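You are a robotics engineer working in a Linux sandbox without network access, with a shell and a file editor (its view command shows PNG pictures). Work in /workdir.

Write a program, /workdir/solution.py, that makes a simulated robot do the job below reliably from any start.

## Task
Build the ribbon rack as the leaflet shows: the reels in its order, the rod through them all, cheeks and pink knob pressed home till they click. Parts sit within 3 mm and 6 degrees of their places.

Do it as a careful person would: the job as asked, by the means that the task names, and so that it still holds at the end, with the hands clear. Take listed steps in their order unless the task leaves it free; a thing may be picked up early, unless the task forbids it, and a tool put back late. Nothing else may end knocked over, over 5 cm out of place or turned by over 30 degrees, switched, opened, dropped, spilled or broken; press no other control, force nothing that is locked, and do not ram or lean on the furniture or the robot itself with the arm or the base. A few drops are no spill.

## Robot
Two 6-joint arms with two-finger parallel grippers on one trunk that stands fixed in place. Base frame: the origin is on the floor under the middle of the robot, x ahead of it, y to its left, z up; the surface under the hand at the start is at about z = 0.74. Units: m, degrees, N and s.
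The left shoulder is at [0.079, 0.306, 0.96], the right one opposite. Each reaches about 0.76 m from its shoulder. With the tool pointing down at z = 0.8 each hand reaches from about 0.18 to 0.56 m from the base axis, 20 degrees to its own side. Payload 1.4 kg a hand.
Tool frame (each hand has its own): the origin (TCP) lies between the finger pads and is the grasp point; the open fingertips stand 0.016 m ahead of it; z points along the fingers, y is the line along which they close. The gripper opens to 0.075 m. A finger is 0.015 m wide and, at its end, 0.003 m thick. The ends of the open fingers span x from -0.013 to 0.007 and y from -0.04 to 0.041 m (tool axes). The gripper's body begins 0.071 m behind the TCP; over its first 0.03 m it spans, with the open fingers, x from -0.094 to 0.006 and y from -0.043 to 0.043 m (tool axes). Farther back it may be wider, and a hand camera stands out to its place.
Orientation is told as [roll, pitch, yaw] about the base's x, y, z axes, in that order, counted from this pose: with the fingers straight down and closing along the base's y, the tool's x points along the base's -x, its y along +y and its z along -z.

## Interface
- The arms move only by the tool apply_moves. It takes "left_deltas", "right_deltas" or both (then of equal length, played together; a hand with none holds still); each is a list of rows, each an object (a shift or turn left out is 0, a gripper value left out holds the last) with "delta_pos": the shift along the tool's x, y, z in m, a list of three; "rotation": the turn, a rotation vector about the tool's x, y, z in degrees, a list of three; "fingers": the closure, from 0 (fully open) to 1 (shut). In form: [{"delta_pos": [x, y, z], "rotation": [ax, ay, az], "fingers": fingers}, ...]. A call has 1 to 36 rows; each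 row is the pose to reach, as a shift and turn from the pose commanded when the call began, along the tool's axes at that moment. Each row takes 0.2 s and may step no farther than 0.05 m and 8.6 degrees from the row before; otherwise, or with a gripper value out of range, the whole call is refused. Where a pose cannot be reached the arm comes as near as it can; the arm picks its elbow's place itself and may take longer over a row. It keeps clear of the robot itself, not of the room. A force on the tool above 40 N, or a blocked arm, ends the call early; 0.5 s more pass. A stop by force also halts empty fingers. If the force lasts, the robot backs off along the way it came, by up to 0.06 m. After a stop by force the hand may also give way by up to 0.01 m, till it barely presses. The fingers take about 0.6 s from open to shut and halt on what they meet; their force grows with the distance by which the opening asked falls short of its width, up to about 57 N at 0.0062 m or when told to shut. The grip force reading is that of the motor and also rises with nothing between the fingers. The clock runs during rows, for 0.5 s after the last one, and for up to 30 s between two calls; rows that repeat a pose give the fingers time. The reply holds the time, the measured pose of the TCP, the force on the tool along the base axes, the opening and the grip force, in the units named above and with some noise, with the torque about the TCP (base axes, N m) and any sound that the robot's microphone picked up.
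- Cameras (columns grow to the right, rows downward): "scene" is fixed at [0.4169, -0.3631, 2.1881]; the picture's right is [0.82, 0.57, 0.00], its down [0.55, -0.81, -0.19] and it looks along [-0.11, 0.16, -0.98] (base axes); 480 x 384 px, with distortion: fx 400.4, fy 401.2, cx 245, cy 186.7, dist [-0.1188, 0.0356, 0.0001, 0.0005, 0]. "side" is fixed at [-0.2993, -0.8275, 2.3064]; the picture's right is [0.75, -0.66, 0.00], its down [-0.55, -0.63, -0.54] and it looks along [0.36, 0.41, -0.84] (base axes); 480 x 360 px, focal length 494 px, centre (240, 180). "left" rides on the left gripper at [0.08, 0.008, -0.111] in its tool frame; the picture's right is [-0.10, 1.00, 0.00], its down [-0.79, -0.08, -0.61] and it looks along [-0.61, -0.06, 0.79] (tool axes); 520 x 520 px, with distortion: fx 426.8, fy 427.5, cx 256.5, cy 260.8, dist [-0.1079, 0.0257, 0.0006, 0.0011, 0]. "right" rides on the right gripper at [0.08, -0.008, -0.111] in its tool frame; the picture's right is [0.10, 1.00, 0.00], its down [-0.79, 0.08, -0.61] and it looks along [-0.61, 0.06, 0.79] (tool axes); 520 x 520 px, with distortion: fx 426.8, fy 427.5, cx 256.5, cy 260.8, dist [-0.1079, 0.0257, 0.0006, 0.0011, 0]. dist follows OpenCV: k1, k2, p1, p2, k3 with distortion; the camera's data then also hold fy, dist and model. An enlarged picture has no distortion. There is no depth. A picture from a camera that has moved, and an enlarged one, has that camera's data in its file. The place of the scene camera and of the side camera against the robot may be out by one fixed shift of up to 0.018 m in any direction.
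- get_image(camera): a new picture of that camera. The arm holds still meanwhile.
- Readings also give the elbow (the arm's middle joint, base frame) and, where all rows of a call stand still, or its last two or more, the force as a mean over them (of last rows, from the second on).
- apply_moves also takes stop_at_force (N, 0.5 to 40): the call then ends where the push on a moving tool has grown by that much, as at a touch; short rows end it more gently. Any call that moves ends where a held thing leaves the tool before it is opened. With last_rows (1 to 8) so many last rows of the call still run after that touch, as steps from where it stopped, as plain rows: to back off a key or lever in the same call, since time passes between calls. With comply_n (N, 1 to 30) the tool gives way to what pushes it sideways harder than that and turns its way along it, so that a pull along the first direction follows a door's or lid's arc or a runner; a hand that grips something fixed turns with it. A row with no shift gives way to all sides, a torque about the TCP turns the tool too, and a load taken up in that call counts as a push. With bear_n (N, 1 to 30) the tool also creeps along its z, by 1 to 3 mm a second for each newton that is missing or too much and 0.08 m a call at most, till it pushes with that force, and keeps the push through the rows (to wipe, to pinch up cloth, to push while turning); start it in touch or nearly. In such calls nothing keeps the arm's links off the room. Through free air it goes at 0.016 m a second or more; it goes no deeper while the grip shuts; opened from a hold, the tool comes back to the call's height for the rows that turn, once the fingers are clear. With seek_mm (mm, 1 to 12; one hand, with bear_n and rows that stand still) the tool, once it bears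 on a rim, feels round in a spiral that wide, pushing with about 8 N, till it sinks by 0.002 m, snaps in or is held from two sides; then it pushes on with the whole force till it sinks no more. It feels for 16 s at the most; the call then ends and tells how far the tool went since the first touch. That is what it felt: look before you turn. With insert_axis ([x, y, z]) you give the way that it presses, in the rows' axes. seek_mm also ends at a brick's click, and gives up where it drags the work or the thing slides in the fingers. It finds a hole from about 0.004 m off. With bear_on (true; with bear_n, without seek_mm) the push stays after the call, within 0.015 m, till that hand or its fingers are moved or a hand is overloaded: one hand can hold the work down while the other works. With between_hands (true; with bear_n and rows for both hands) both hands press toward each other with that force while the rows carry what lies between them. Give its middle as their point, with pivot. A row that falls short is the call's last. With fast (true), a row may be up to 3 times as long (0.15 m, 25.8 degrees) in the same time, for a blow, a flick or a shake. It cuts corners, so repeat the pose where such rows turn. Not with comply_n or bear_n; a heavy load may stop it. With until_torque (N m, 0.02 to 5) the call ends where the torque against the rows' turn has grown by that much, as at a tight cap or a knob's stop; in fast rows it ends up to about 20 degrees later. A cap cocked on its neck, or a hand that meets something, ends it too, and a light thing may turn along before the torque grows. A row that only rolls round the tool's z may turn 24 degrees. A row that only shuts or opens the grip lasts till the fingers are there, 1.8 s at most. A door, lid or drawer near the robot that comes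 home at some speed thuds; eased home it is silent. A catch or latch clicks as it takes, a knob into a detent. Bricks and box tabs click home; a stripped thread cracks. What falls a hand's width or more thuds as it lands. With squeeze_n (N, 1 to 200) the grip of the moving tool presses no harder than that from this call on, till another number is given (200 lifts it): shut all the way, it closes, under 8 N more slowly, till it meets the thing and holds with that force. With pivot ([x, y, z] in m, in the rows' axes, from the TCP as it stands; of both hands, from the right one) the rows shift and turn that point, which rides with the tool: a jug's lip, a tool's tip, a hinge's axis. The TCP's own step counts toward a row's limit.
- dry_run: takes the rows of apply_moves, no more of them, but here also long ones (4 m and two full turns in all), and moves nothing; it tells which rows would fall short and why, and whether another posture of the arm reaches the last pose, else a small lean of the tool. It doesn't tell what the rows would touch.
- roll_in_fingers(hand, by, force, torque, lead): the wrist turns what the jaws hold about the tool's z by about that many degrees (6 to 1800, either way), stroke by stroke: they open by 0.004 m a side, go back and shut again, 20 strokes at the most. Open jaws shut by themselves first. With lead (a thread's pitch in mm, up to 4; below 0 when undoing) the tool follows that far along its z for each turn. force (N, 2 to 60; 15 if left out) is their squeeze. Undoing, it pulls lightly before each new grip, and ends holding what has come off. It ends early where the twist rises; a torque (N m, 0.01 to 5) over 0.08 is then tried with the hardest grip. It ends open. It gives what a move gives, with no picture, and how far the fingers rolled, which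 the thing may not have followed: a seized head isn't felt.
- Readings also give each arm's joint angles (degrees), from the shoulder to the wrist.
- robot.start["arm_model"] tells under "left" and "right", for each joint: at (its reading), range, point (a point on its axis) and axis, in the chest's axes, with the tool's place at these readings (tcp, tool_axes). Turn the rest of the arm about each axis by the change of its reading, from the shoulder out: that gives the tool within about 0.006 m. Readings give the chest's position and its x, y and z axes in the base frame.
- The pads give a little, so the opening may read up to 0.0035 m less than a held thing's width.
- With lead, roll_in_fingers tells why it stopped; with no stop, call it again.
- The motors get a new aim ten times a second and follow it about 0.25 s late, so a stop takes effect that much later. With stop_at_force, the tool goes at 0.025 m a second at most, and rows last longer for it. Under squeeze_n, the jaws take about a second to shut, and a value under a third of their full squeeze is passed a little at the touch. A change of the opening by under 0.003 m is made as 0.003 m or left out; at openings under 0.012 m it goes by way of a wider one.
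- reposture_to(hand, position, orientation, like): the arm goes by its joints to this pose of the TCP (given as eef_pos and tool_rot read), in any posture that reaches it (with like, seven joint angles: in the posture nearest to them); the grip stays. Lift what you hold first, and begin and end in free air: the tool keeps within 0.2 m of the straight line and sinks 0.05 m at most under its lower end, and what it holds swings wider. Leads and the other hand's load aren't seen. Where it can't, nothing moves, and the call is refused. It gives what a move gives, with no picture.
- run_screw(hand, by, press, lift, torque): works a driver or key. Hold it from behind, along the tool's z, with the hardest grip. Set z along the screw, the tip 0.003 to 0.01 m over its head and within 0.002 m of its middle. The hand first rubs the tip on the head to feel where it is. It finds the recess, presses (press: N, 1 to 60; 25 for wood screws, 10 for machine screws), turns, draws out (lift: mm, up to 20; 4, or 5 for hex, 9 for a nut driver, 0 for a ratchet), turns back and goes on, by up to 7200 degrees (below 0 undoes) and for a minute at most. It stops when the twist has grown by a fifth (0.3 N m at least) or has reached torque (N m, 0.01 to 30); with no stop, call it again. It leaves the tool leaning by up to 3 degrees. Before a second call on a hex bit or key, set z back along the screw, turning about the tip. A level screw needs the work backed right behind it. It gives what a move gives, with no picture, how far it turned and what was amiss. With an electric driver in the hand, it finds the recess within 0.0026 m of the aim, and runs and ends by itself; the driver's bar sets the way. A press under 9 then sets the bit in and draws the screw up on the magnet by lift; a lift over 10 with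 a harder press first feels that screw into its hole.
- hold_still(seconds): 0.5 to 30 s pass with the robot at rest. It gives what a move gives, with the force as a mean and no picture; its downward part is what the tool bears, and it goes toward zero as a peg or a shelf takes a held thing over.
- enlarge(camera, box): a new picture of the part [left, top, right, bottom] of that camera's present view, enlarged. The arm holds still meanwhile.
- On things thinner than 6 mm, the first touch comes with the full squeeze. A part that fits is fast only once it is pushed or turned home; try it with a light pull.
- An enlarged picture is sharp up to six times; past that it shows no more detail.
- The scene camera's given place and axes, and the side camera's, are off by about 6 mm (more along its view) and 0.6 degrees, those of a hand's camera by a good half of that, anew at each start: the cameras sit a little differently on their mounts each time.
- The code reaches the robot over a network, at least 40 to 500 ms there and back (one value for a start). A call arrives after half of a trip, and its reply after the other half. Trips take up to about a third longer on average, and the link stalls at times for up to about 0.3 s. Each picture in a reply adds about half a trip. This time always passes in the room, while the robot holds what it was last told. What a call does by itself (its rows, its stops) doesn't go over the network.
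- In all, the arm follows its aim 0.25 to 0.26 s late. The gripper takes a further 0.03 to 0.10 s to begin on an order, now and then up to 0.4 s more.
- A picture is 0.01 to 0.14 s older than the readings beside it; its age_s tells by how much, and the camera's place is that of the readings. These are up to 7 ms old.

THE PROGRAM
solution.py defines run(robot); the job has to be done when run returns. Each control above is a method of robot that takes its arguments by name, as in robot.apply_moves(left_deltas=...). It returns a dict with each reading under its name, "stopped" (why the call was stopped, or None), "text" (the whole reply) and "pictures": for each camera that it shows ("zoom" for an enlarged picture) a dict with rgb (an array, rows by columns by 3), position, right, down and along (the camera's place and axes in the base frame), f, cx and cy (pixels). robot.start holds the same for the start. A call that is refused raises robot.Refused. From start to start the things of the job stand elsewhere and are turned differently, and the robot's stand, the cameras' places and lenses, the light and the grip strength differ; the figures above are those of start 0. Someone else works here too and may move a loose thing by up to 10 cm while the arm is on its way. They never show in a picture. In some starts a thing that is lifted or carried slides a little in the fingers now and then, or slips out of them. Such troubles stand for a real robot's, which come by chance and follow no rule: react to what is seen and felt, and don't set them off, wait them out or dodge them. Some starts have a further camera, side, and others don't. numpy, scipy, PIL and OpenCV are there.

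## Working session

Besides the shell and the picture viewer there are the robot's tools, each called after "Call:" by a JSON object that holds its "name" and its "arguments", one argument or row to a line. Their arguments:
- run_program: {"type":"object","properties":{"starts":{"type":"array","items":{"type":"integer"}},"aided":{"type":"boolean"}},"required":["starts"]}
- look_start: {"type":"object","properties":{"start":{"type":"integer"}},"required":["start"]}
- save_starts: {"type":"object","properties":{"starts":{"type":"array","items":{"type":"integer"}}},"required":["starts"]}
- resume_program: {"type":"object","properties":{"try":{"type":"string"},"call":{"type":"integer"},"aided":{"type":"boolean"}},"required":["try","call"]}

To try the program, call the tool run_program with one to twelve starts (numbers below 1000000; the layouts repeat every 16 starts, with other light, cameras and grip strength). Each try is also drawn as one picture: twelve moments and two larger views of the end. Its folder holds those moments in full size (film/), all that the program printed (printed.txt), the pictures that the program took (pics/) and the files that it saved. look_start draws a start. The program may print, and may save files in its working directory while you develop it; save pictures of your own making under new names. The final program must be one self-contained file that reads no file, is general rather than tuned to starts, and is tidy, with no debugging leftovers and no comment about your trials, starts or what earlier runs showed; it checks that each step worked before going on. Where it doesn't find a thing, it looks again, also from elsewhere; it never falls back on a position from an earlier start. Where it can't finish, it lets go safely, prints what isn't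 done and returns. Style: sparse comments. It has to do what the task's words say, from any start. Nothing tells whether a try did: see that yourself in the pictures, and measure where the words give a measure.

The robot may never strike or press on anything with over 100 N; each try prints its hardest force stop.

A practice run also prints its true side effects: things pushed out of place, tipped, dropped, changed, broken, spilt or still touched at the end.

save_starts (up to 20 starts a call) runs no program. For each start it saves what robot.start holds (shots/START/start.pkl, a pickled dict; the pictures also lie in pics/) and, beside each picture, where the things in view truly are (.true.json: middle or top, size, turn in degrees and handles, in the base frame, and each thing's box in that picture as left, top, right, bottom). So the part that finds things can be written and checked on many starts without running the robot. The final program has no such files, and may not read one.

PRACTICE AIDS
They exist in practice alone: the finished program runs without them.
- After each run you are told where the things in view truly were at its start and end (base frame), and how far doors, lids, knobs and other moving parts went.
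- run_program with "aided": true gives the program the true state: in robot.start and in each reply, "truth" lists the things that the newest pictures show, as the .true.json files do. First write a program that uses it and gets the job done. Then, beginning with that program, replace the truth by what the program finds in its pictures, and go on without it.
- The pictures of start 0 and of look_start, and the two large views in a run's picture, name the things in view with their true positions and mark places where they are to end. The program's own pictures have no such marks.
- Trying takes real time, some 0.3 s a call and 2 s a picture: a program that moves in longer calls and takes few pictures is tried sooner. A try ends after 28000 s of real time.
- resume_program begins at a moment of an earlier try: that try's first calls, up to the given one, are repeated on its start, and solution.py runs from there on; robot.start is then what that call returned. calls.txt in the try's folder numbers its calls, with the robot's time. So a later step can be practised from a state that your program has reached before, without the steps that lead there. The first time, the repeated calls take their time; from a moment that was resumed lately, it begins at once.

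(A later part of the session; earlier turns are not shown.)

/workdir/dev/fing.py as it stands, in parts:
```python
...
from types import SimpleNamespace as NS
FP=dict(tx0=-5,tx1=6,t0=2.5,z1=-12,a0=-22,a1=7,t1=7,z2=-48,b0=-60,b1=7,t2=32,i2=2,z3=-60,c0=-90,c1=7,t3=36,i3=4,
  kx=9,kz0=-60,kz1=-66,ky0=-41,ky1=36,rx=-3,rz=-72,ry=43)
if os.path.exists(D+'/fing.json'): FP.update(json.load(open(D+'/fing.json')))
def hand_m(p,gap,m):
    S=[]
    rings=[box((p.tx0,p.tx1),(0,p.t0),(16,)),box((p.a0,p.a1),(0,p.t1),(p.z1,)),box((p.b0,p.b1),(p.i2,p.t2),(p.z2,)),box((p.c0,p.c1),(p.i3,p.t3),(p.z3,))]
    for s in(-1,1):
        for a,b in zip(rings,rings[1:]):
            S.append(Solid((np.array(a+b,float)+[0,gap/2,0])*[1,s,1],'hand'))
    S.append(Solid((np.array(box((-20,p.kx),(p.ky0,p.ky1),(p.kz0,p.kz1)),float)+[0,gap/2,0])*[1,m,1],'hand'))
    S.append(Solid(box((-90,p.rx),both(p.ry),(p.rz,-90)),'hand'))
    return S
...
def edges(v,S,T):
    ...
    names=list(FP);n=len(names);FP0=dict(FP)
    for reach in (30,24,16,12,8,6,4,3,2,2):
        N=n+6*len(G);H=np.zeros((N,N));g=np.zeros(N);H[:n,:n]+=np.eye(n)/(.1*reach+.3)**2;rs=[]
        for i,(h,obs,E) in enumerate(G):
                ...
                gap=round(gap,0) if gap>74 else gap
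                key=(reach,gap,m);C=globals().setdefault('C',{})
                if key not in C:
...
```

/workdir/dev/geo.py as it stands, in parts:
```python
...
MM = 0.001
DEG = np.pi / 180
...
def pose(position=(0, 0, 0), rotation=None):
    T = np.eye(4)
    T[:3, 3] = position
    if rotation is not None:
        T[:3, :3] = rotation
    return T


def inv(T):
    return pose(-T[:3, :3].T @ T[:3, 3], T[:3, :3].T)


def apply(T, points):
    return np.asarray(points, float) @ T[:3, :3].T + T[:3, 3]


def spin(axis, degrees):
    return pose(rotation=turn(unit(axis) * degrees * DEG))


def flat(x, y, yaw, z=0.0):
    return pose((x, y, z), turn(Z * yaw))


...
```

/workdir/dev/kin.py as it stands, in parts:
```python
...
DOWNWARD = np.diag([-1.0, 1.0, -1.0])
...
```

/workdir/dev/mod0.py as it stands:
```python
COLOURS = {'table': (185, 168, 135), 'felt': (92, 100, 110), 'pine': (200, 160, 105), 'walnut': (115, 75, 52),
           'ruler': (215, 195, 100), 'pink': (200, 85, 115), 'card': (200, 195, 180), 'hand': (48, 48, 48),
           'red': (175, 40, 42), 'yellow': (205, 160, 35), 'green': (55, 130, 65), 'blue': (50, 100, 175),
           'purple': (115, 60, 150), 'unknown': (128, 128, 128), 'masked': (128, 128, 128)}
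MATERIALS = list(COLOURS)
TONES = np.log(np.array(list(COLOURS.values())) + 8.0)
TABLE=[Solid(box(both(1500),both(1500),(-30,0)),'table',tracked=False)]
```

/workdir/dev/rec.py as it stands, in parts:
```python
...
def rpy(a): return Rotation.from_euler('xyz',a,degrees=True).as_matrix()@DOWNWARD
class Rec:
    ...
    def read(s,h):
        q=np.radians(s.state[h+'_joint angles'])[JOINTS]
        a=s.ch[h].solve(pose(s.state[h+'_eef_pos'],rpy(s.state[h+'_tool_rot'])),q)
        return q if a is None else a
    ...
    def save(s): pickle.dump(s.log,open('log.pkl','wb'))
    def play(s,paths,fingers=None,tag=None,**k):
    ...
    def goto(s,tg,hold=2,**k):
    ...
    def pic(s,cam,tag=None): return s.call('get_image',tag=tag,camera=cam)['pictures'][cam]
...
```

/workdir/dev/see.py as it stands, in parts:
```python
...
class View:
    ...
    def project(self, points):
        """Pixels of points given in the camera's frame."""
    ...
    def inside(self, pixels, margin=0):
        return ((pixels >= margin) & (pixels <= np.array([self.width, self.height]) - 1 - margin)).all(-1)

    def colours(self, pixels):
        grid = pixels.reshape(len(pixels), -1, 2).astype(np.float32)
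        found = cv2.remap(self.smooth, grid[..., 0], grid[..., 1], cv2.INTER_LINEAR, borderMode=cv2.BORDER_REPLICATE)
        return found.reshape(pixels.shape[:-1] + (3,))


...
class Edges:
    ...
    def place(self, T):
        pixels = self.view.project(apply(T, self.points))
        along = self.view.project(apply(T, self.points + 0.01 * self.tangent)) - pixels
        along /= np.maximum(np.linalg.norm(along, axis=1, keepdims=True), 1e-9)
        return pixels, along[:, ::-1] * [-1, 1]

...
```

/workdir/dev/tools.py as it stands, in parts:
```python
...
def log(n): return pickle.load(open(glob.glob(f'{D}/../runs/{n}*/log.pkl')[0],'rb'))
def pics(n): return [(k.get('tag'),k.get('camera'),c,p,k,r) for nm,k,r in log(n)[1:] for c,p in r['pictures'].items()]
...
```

View /workdir/pics/m1.png

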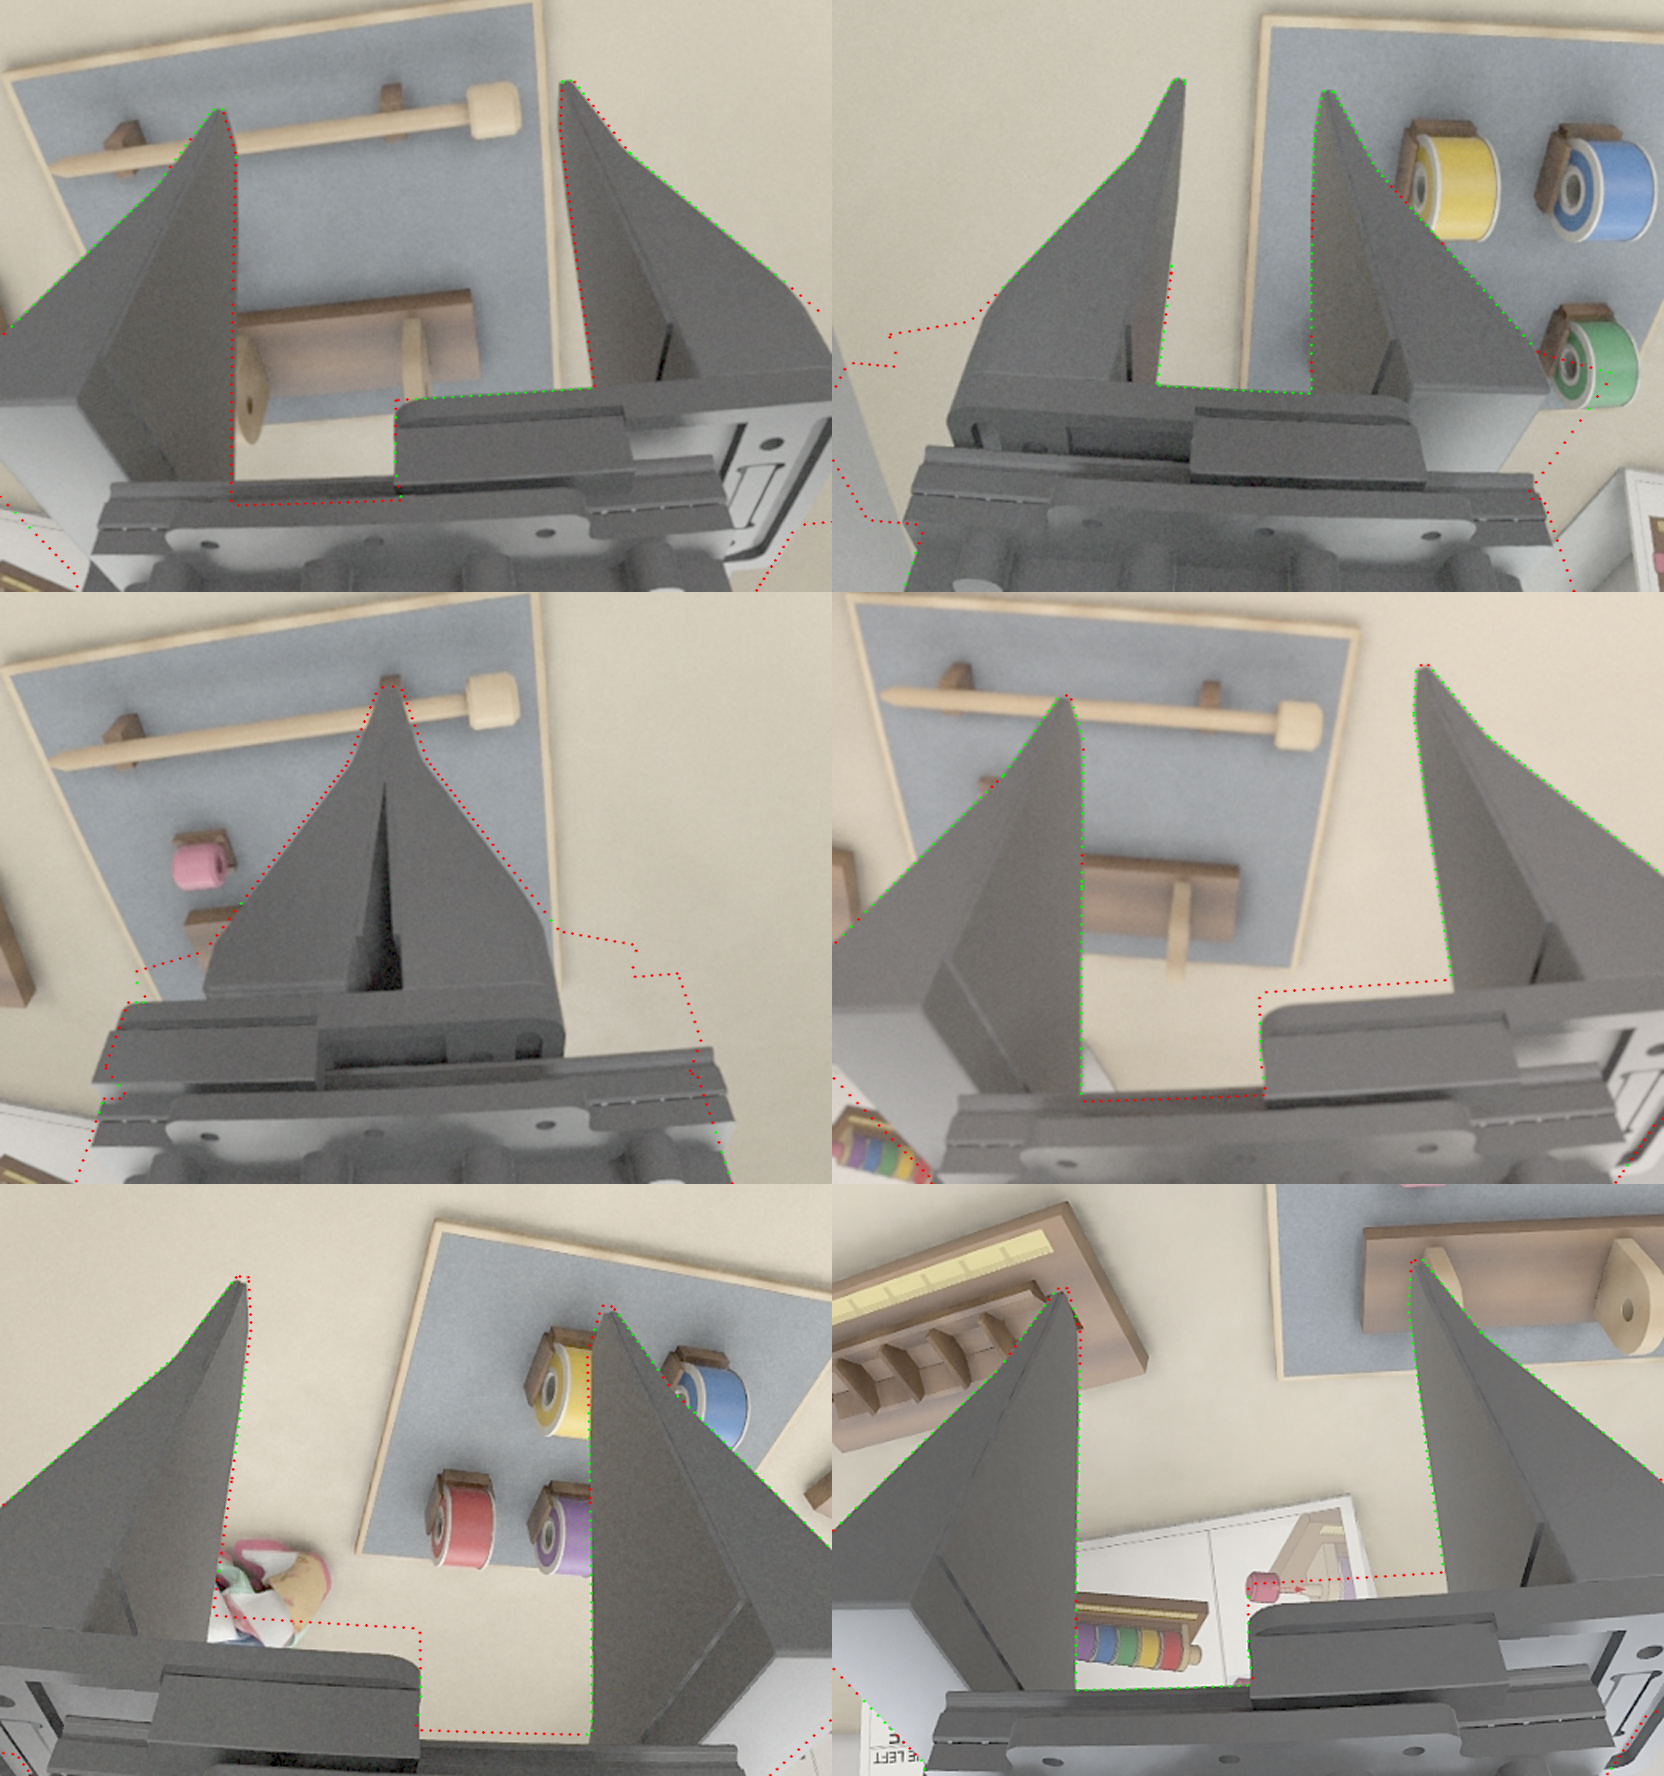

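```bash
cd /workdir/dev; python3 - <<'E'
import re
s=open('fing.py').read()
s=s.replace("z2=-48,b0=-60,b1=7,t2=32,i2=2,z3=-60,c0=-90,c1=7,t3=36,i3=4,\n  kx=9,kz0=-60,kz1=-66,ky0=-41,ky1=36,rx=-3,rz=-72,ry=43)","z2=-52,b0=-65,b1=5,t2=24,i2=3,z3=-62,c0=-90,c1=4,t3=25,i3=4,\n  kx=4,kz0=-62,ky0=-35,rx=-4,rz=-71,ry=43)")
s=s.replace("(p.ky0,p.ky1),(p.kz0,p.kz1)","(p.ky0,p.t3),(p.kz0,p.kz0-7)")
s=s.replace("""    for reach in (30,24,16,12,8,6,4,3,2,2):""","""    for o in G:
        h,obs,_=o;v,gap,_=obs[0];e=edges(v,hand_m(NS(**FP),gap,1 if h=='left' else -1),inv(M[h]));best=[]
        sh=np.mgrid[-7:8,-7:8,-8:9].reshape(3,-1).T*MM
        px,nn=e.place(inv(M[h]));seen=apply(inv(M[h]),e.points)
        q=v.project(seen[:,None]-sh)
        a=np.log(v.colours(q+4*nn[:,None]).mean(2)+8)-np.log(v.colours(q-4*nn[:,None]).mean(2)+8)
        sc=(np.clip(a*np.sign(e.change[:,:1]),-.5,.7)*v.inside(q)).sum(0);o[2]=pose(sh[sc.argmax()])
    for reach in (12,12,10,8,8,6,6,4,4,3,3,2,2,2):""")
s=s.replace("(.1*reach+.3)**2","(2)**2").replace("key=(reach,gap,m)","key=(tuple(FP.values()),gap,m)")
open('fing.py','w').write(s)
E
rm fing.json; time python3 fing.py | tail -40
```

```text
4 0.2234138324856758 tx0=-6.6 tx1=5.4 t0=2.8 z1=-11.6 a0=-26.9 a1=6.3 t1=7.0 z2=-52.2 b0=-72.2 b1=7.0 t2=23.0 i2=4.7 z3=-61.8 c0=-87.6 c1=6.2 t3=24.4 i3=3.8 kx=3.2 kz0=-61.3 ky0=-35.3 rx=-4.2 rz=-68.2 ry=43.8
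4 0.18974760174751282 tx0=-6.6 tx1=5.4 t0=2.8 z1=-11.5 a0=-26.9 a1=6.2 t1=7.1 z2=-52.0 b0=-72.3 b1=7.0 t2=23.0 i2=4.8 z3=-61.8 c0=-87.4 c1=6.3 t3=24.4 i3=4.0 kx=3.7 kz0=-61.6 ky0=-35.2 rx=-3.6 rz=-68.5 ry=43.6
3 0.18110668659210205 tx0=-6.5 tx1=5.5 t0=2.8 z1=-11.4 a0=-26.7 a1=6.1 t1=7.2 z2=-51.8 b0=-72.3 b1=7.0 t2=23.1 i2=4.8 z3=-61.7 c0=-87.1 c1=6.4 t3=24.4 i3=4.2 kx=4.1 kz0=-61.8 ky0=-35.2 rx=-3.1 rz=-68.7 ry=43.4
3 0.1621246635913849 tx0=-6.5 tx1=5.6 t0=2.8 z1=-11.2 a0=-26.7 a1=6.0 t1=7.3 z2=-51.5 b0=-72.3 b1=6.9 t2=23.1 i2=4.9 z3=-61.7 c0=-87.0 c1=6.4 t3=24.5 i3=4.4 kx=4.3 kz0=-61.9 ky0=-35.2 rx=-2.7 rz=-68.8 ry=43.3
2 0.15171900391578674 tx0=-6.5 tx1=5.5 t0=2.8 z1=-11.0 a0=-26.6 a1=5.7 t1=7.5 z2=-51.1 b0=-72.2 b1=6.5 t2=23.3 i2=4.9 z3=-61.6 c0=-86.9 c1=6.3 t3=24.6 i3=4.6 kx=4.3 kz0=-61.9 ky0=-35.1 rx=-2.7 rz=-68.9 ry=43.3
2 0.1327959969639778 tx0=-6.3 tx1=5.7 t0=2.8 z1=-10.8 a0=-26.3 a1=5.8 t1=7.5 z2=-50.8 b0=-72.1 b1=6.5 t2=23.4 i2=4.9 z3=-61.6 c0=-86.8 c1=6.5 t3=24.6 i3=4.6 kx=4.5 kz0=-61.9 ky0=-35.1 rx=-2.4 rz=-68.9 ry=43.3
2 0.1276865154504776 tx0=-6.2 tx1=5.8 t0=2.8 z1=-10.8 a0=-26.2 a1=5.9 t1=7.5 z2=-50.6 b0=-72.0 b1=6.4 t2=23.5 i2=5.0 z3=-61.5 c0=-86.7 c1=6.6 t3=24.7 i3=4.6 kx=4.6 kz0=-61.9 ky0=-35.1 rx=-2.2 rz=-69.0 ry=43.3
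[[ 3.97   1.184 -4.657  0.479  0.127 -0.143]
 [-2.26   1.702 -4.12  -0.003 -0.051  0.387]
 [ 1.176  1.623  1.119  0.035 -0.222  0.024]
 [ 2.473  0.589 -5.333 -0.035  0.139 -0.132]
 [-0.105  0.524  0.96   0.108  0.033  0.043]
 [-1.153 -3.051 -1.982 -0.002 -0.316 -0.031]
 [-2.081 -0.229  1.279 -0.089 -0.273  0.246]
 [-3.104 -5.24   5.468  0.02  -0.095  0.05 ]
 [-2.827  1.863  2.027 -0.182  0.083  0.553]
 [ 0.025 -2.491 10.767  0.02   0.062  0.05 ]
 [ 1.905 -2.28   5.266 -0.259 -0.072  0.391]
 [-2.066 -1.166  4.247  0.076 -0.097  0.09 ]
 [ 1.448 -0.394  1.133  0.061 -0.155 -0.214]
 [ 0.69   0.392  3.508 -0.226  0.171 -0.043]
 [ 1.31  -0.053 -0.137 -0.133 -0.102  0.024]
 [-0.823  0.044 -2.738 -0.089  0.111  0.057]
 [-2.501  0.125  1.053  0.078 -0.319 -0.096]
 [-1.484 -0.934 -2.271 -0.199 -0.234  0.145]
 [ 2.26   3.788 -1.941 -0.031 -0.028  0.301]
 [-2.935 -0.016 -0.624 -0.072 -0.043 -0.06 ]
 [ 3.569 -3.923 -4.922 -0.095  0.189 -0.156]
 [ 1.361 -0.107  2.807  0.133 -0.019  0.432]
 [ 3.099  0.719 -2.727 -0.012  0.355 -0.016]
 [-1.4    1.086  6.072  0.121 -0.158  0.155]
 [-0.227 -2.625  3.667 -0.039 -0.317 -0.215]
 [-1.923  3.35   4.892  0.001  0.003 -0.241]
 [ 0.927  1.123  6.842 -0.13  -0.244  0.056]
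 [-1.22  -1.441  0.712  0.045  0.053  0.22 ]
 [-1.036 -1.703  2.81  -0.025  0.066 -0.03 ]
 [-0.365 -2.43  -0.951  0.085  0.062  0.136]
 [ 3.177 -1.887 -2.018 -0.088  0.134 -0.236]
 [-2.395 -5.324  7.289  0.014  0.342  0.098]]
[ 0.879 -0.134  0.61  -0.02  -0.047  0.033] [-1.036 -0.94   1.734 -0.007 -0.004  0.082] [2.06  2.137 3.894 0.133 0.177 0.199]
real	0m31.048s
user	0m52.942s
sys	0m0.432s
```

View /workdir/pics/m1.png

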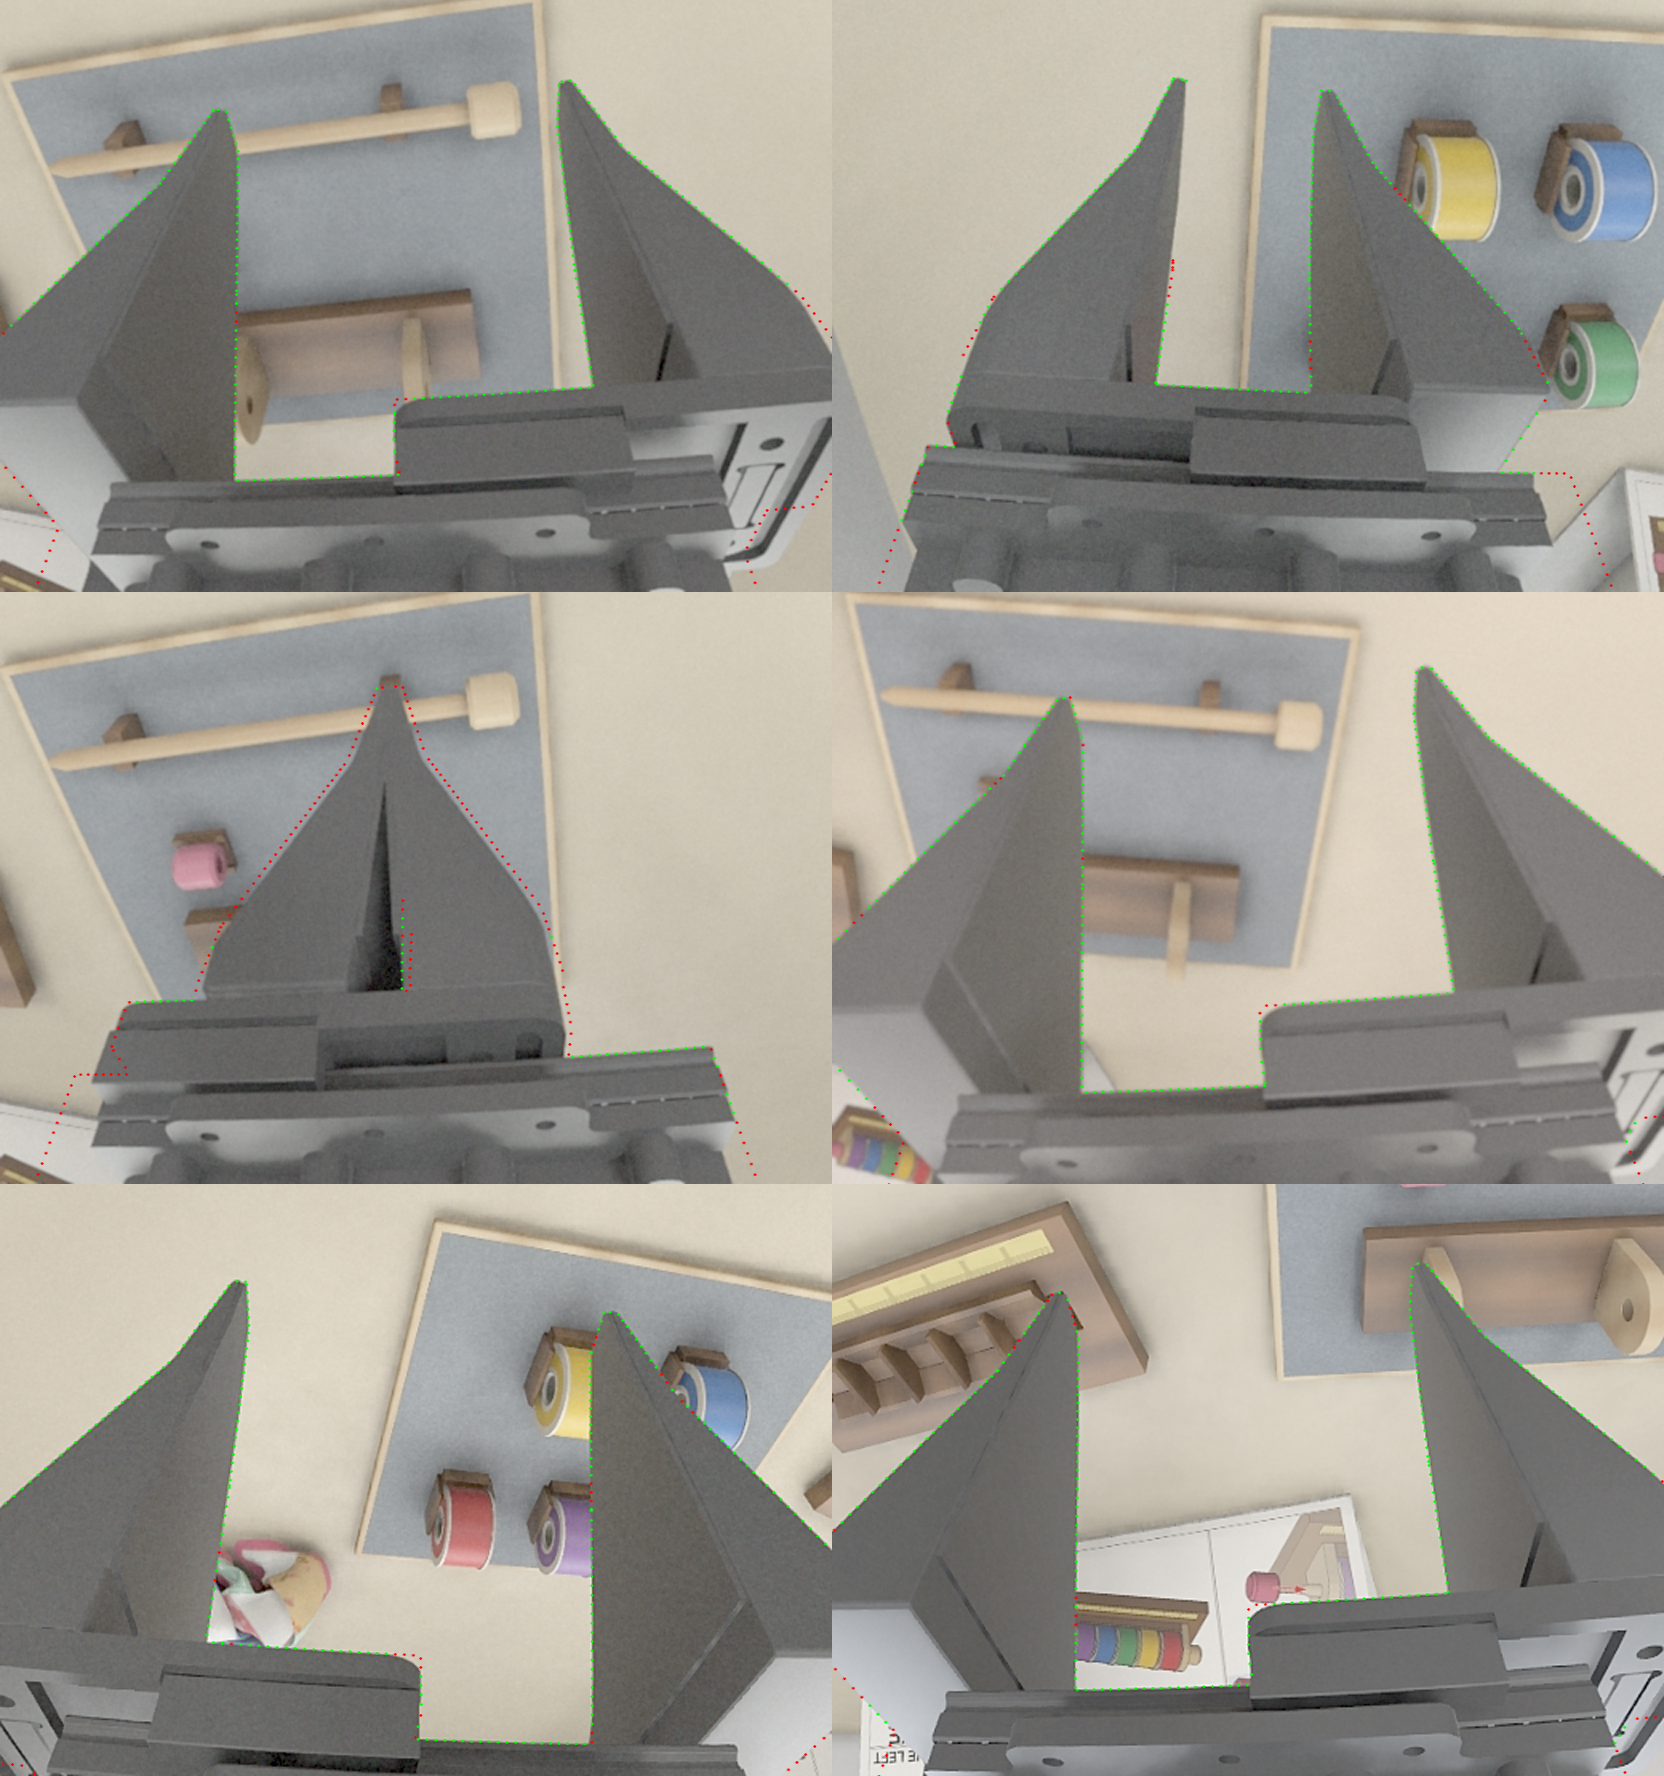

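```bash
cd /workdir/dev; cat > e4.py <<'E'
def run(robot):
    r=Rec(robot)
    try:
        t=[x for x in robot.start['truth'] if x['name']=='ribbon rack base'][0]
        B=flat(*t['centre'][:2],(t['yaw']+90)*DEG,.74)
        DN=pose(rotation=DOWNWARD)
        def tool(p,lean): return B@pose(np.array(p)*MM)@spin(Y,-lean)@DN
        r.goto({'right':pose([0.25,-0.55,0.95],rpy([0,0,-30])),'left':tool((-8,51,130),35)},fingers=.6,hold=3)
        r.pic('left')
        r.goto({'left':tool((-8,51,65),35)},hold=3);r.pic('left')
        r.goto({'left':tool((-8,51,36),35)},hold=3);r.pic('left')
        r.play({'left':[r.q['left']]*5},fingers=1);r.pic('left');print(r.state['text'])
        for k in range(1,5):
            r.goto({'left':tool((-8-30*k,51,36),35)},hold=3);print(r.state['left_eef_pos'],r.state['left_contact_force'],np.degrees(r.q['left']-r.read('left')).round(1))
        r.pic('left')
        r.play({'left':[r.q['left']]*5},fingers=.6)
        r.goto({'left':tool((-128,51,150),35)},hold=3);r.pic('left')
    finally: r.save()
E
cat geo.py mod0.py see.py kin.py rec.py e4.py > ../solution.py
```

```text
(no output)
```

Call:
{"name": "run_program", "arguments": {
  "starts": [2],
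  "aided": true
}}

```text
start 2: the program ran to its end; ended at 19 s after 16 calls; force stops 0; side effects: none; picture: runs/010_start2/film.png
truly, at the start (base frame, m): ribbon rack base middle [0.564, 0.04, 0.759], turned -94.0 degrees; red ribbon reel middle [0.569, -0.336, 0.775], turned 1.0 degrees; yellow ribbon reel middle [0.449, -0.303, 0.775], turned 1.0 degrees; green ribbon reel middle [0.568, -0.186, 0.775], turned 1.0 degrees; blue ribbon reel middle [0.448, -0.223, 0.775], turned 1.0 degrees; purple ribbon reel middle [0.568, -0.261, 0.775], turned 1.0 degrees; rack rod middle [0.422, 0.354, 0.774], turned 6.0 degrees; rack cheek middle [0.568, 0.416, 0.782], turned -84.0 degrees; rack cheek middle [0.578, 0.317, 0.782], turned -84.0 degrees; end knob middle [0.508, 0.299, 0.764], turned 6.0 degrees; ribbon rack reel parts board middle [0.508, -0.262, 0.754], turned -89.0 degrees
truly, at the end (base frame, m): ribbon rack base middle [0.476, 0.048, 0.759], turned -90.0 degrees; red ribbon reel middle [0.569, -0.336, 0.775], turned 1.0 degrees; yellow ribbon reel middle [0.449, -0.303, 0.775], turned 1.0 degrees; green ribbon reel middle [0.568, -0.186, 0.775], turned 1.0 degrees; blue ribbon reel middle [0.448, -0.223, 0.775], turned 1.0 degrees; purple ribbon reel middle [0.568, -0.261, 0.775], turned 1.0 degrees; rack rod middle [0.422, 0.354, 0.774], turned 6.0 degrees; rack cheek middle [0.568, 0.416, 0.782], turned -84.0 degrees; rack cheek middle [0.578, 0.317, 0.782], turned -84.0 degrees; end knob middle [0.508, 0.299, 0.764], turned 6.0 degrees; ribbon rack frame parts board middle [0.513, 0.36, 0.756], turned -84.0 degrees; ribbon rack reel parts board middle [0.508, -0.262, 0.754], turned -89.0 degrees; leaflet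 middle [0.858, 0.083, 0.873], turned -105.0 degrees
time_s: 8.6
left_eef_pos: [0.5599, 0.0905, 0.7875]
left_tool_rot: [-0.7, -35.5, -3.6]
left_contact_force: [-1.5, -0.4, 2.7]
left_mean force: [-1.42, 0.17, 2.44]
left_ft_torque: [0.08, 0.1, -0.06]
left_finger_gap: 0.0022
left_finger_force: 52.1
left_joint angles: [24.9, 49.7, 0.0, 82.6, 13.8, 101.5, 17.6]
left_elbow: [0.261, 0.207, 1.131]
right_eef_pos: [0.2444, -0.5461, 0.9532]
right_tool_rot: [-0.2, 0.5, -28.9]
right_contact_force: [-2.2, 3.6, -1.9]
right_mean force: [-2.71, 3.85, -1.28]
right_ft_torque: [0.02, 0.07, 0.05]
right_finger_gap: 0.0303
right_finger_force: 0.0
right_joint angles: [-50.0, 17.3, 0.0, 90.8, 72.3, 90.4, -21.1]
right_elbow: [0.1229, -0.3749, 1.212]
left joints allow a turn about the tool's z of: [140.0, -100.0]
chest position: [-0.0001, 0.0001, 0.9601]
chest axes: [[1.0, 0.0, 0.0001], [0.0, 1.0, 0.0], [-0.0001, 0.0, 1.0]]
[0.5491, 0.0901, 0.7874] [6.6, -2.6, 1.7] [ 0.6 -0.2  1.7  2.5  0.   0.4]
[0.5224, 0.0936, 0.787] [6.2, -2.0, 0.8] [ 0.7 -0.5  1.7  3.1 -0.7  0.5]
[0.4946, 0.096, 0.7865] [6.8, -1.1, 0.1] [ 0.9 -0.7  1.9  3.2 -1.   0.4]
[0.4647, 0.098, 0.7865] [6.6, -1.3, 0.8] [ 0.9 -0.6  1.9  3.1 -1.3  0.5]
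```

```bash
cd /workdir/dev
python3 - <<'E'
from tools import *
P=pics('007')
for i,p in enumerate(P):
    if p[2]=='zoom':
        a,b=P[i-1][3],p[3];print({k:v for k,v in a.items() if k!='rgb'});print({k:v for k,v in b.items() if k!='rgb'},b['rgb'].shape,p[4]['box']);break
for n in ('005','006','007'):
  for nm,k,r in log(n)[1:]:
    if nm=='apply_moves' and n=='007': print(k['tag'],[np.degrees(k['cmd'][h]-k['read'][h]).round(1) for h in('left',)]) if k['tag'] else None
E
```

```text
{'position': array([0.39 , 0.091, 0.978]), 'right': array([ 0.113,  0.993, -0.021]), 'down': array([ 0.772, -0.074,  0.631]), 'along': array([ 0.626, -0.088, -0.775]), 'f': 426.8, 'cx': 256.5, 'cy': 260.8, 'fy': 427.5, 'dist': array([-0.108,  0.026,  0.001,  0.001,  0.   ]), 'model': 'radial', 'age_s': 0.107}
{'position': array([0.391, 0.091, 0.978]), 'right': array([ 0.113,  0.993, -0.021]), 'down': array([ 0.772, -0.074,  0.631]), 'along': array([ 0.626, -0.088, -0.775]), 'f': 958.8, 'cx': 261.7, 'cy': 589.2, 'age_s': 0.086} (520, 520, 3) [146, 10, 366, 230]
sweep [array([ 0.2,  1. , -0.9,  0.1,  0.1,  0.1])]
sweep [array([ 0.4,  0.7, -0.5,  0.7,  0.9,  0.7])]
sweep [array([ 0.5,  0.3, -0.1,  1.3,  1. ,  0.8])]
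sweep [array([0.6, 0.1, 0.1, 1.4, 1.1, 0.7])]
sweep [array([ 0.5, -0.4,  0.5,  1.1,  1.2,  0.6])]
sweep [array([ 0.6, -0.7,  0.8,  1.3,  1.3,  0.6])]
sweep [array([ 0.2, -0.3,  0.4,  0.5,  0.6, -0.1])]
sweep [array([-0.1,  0.1, -0. , -0. , -0.1, -0.8])]
sweep [array([-0.2,  0.4, -0.3, -0.7, -0.7, -0.8])]
sweep [array([-0.5,  0.6, -0.5, -1.4, -1.2, -0.6])]
sweep [array([-0.5,  1. , -0.9, -1.3, -1.2, -0.6])]
sweep [array([-0.5,  1.3, -1.2, -1.2, -1.2, -0.6])]
sweep [array([-0.5,  1.3, -1.2, -1.1, -1.2, -0.6])]
sweep [array([-0.5,  1. , -0.9, -1.5, -1.4, -0.8])]
sweep [array([-0.6,  1.3, -1.2, -1.4, -1.1, -0.8])]
sweep [array([-0.7,  1.3, -1.2, -1.3, -1.5, -0.9])]
sweep [array([-0.3,  1. , -0.9, -0.6, -0.8, -0.2])]
sweep [array([-0.1,  0.6, -0.5,  0.1, -0.2,  0.5])]
sweep [array([ 0.1,  0.3, -0.2,  0.8,  0.5,  0.6])]
sweep [array([ 0.4, -0. ,  0.2,  1.3,  1.2,  0.6])]
sweep [array([ 0.3, -0.4,  0.5,  1. ,  0.9,  0.6])]
sweep [array([ 0.5, -0.7,  0.8,  1. ,  1.4,  0.8])]
base [array([-0. ,  1.2, -0.4,  1. ,  0.7,  0.9])]
base [array([-0.3, -2.4,  1.2, -1.5, -1.2, -0.7])]
base [array([-0.2, -2.2,  1.1, -1.6, -1.3, -0.8])]
base [array([ 0.2, -1.9,  1.2, -1.4,  1.3,  0.8])]
base [array([-0.1,  1.3, -1.1,  1.2, -1.2, -0.6])]
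base [array([ 0.6,  1.5, -0.7,  0.8,  1.4, -0.6])]
frame [array([ 0.1, -2.2,  0.6, -0.9, -1.2, -0.8])]
frame [array([ 0.4, -1.5,  0.6, -1.1, -1.1,  0.5])]
frame [array([ 0.3,  0. , -0.7, -1.5,  1.2,  0.4])]
frame [array([-0.4, -1.5, -1. ,  1. , -1.1, -1. ])]
frame [array([-0.8,  1.1, -0.9, -1.6, -1.4, -1.2])]
frame [array([ 0.3, -1.6,  1.2,  1.1,  1.4,  0.9])]
base [array([-0.2,  1.3, -1.1,  1.1, -1.2, -0.9])]
base [array([-0.2,  1.3, -1. ,  1.1, -1.2, -0.9])]
base [array([-0.2,  1.2, -0.9,  1. , -1.2, -0.9])]
reels [array([-0.2,  1.3, -1. ,  1.1, -1.2, -0.9])]
reels [array([-0.2,  1.2, -0.9,  1.1, -1.2, -0.9])]
reels [array([-0.2,  1.1, -0.7,  1. , -1.2, -0.9])]
reels [array([-0.2,  1. , -0.6,  1. , -1.1, -0.9])]
```

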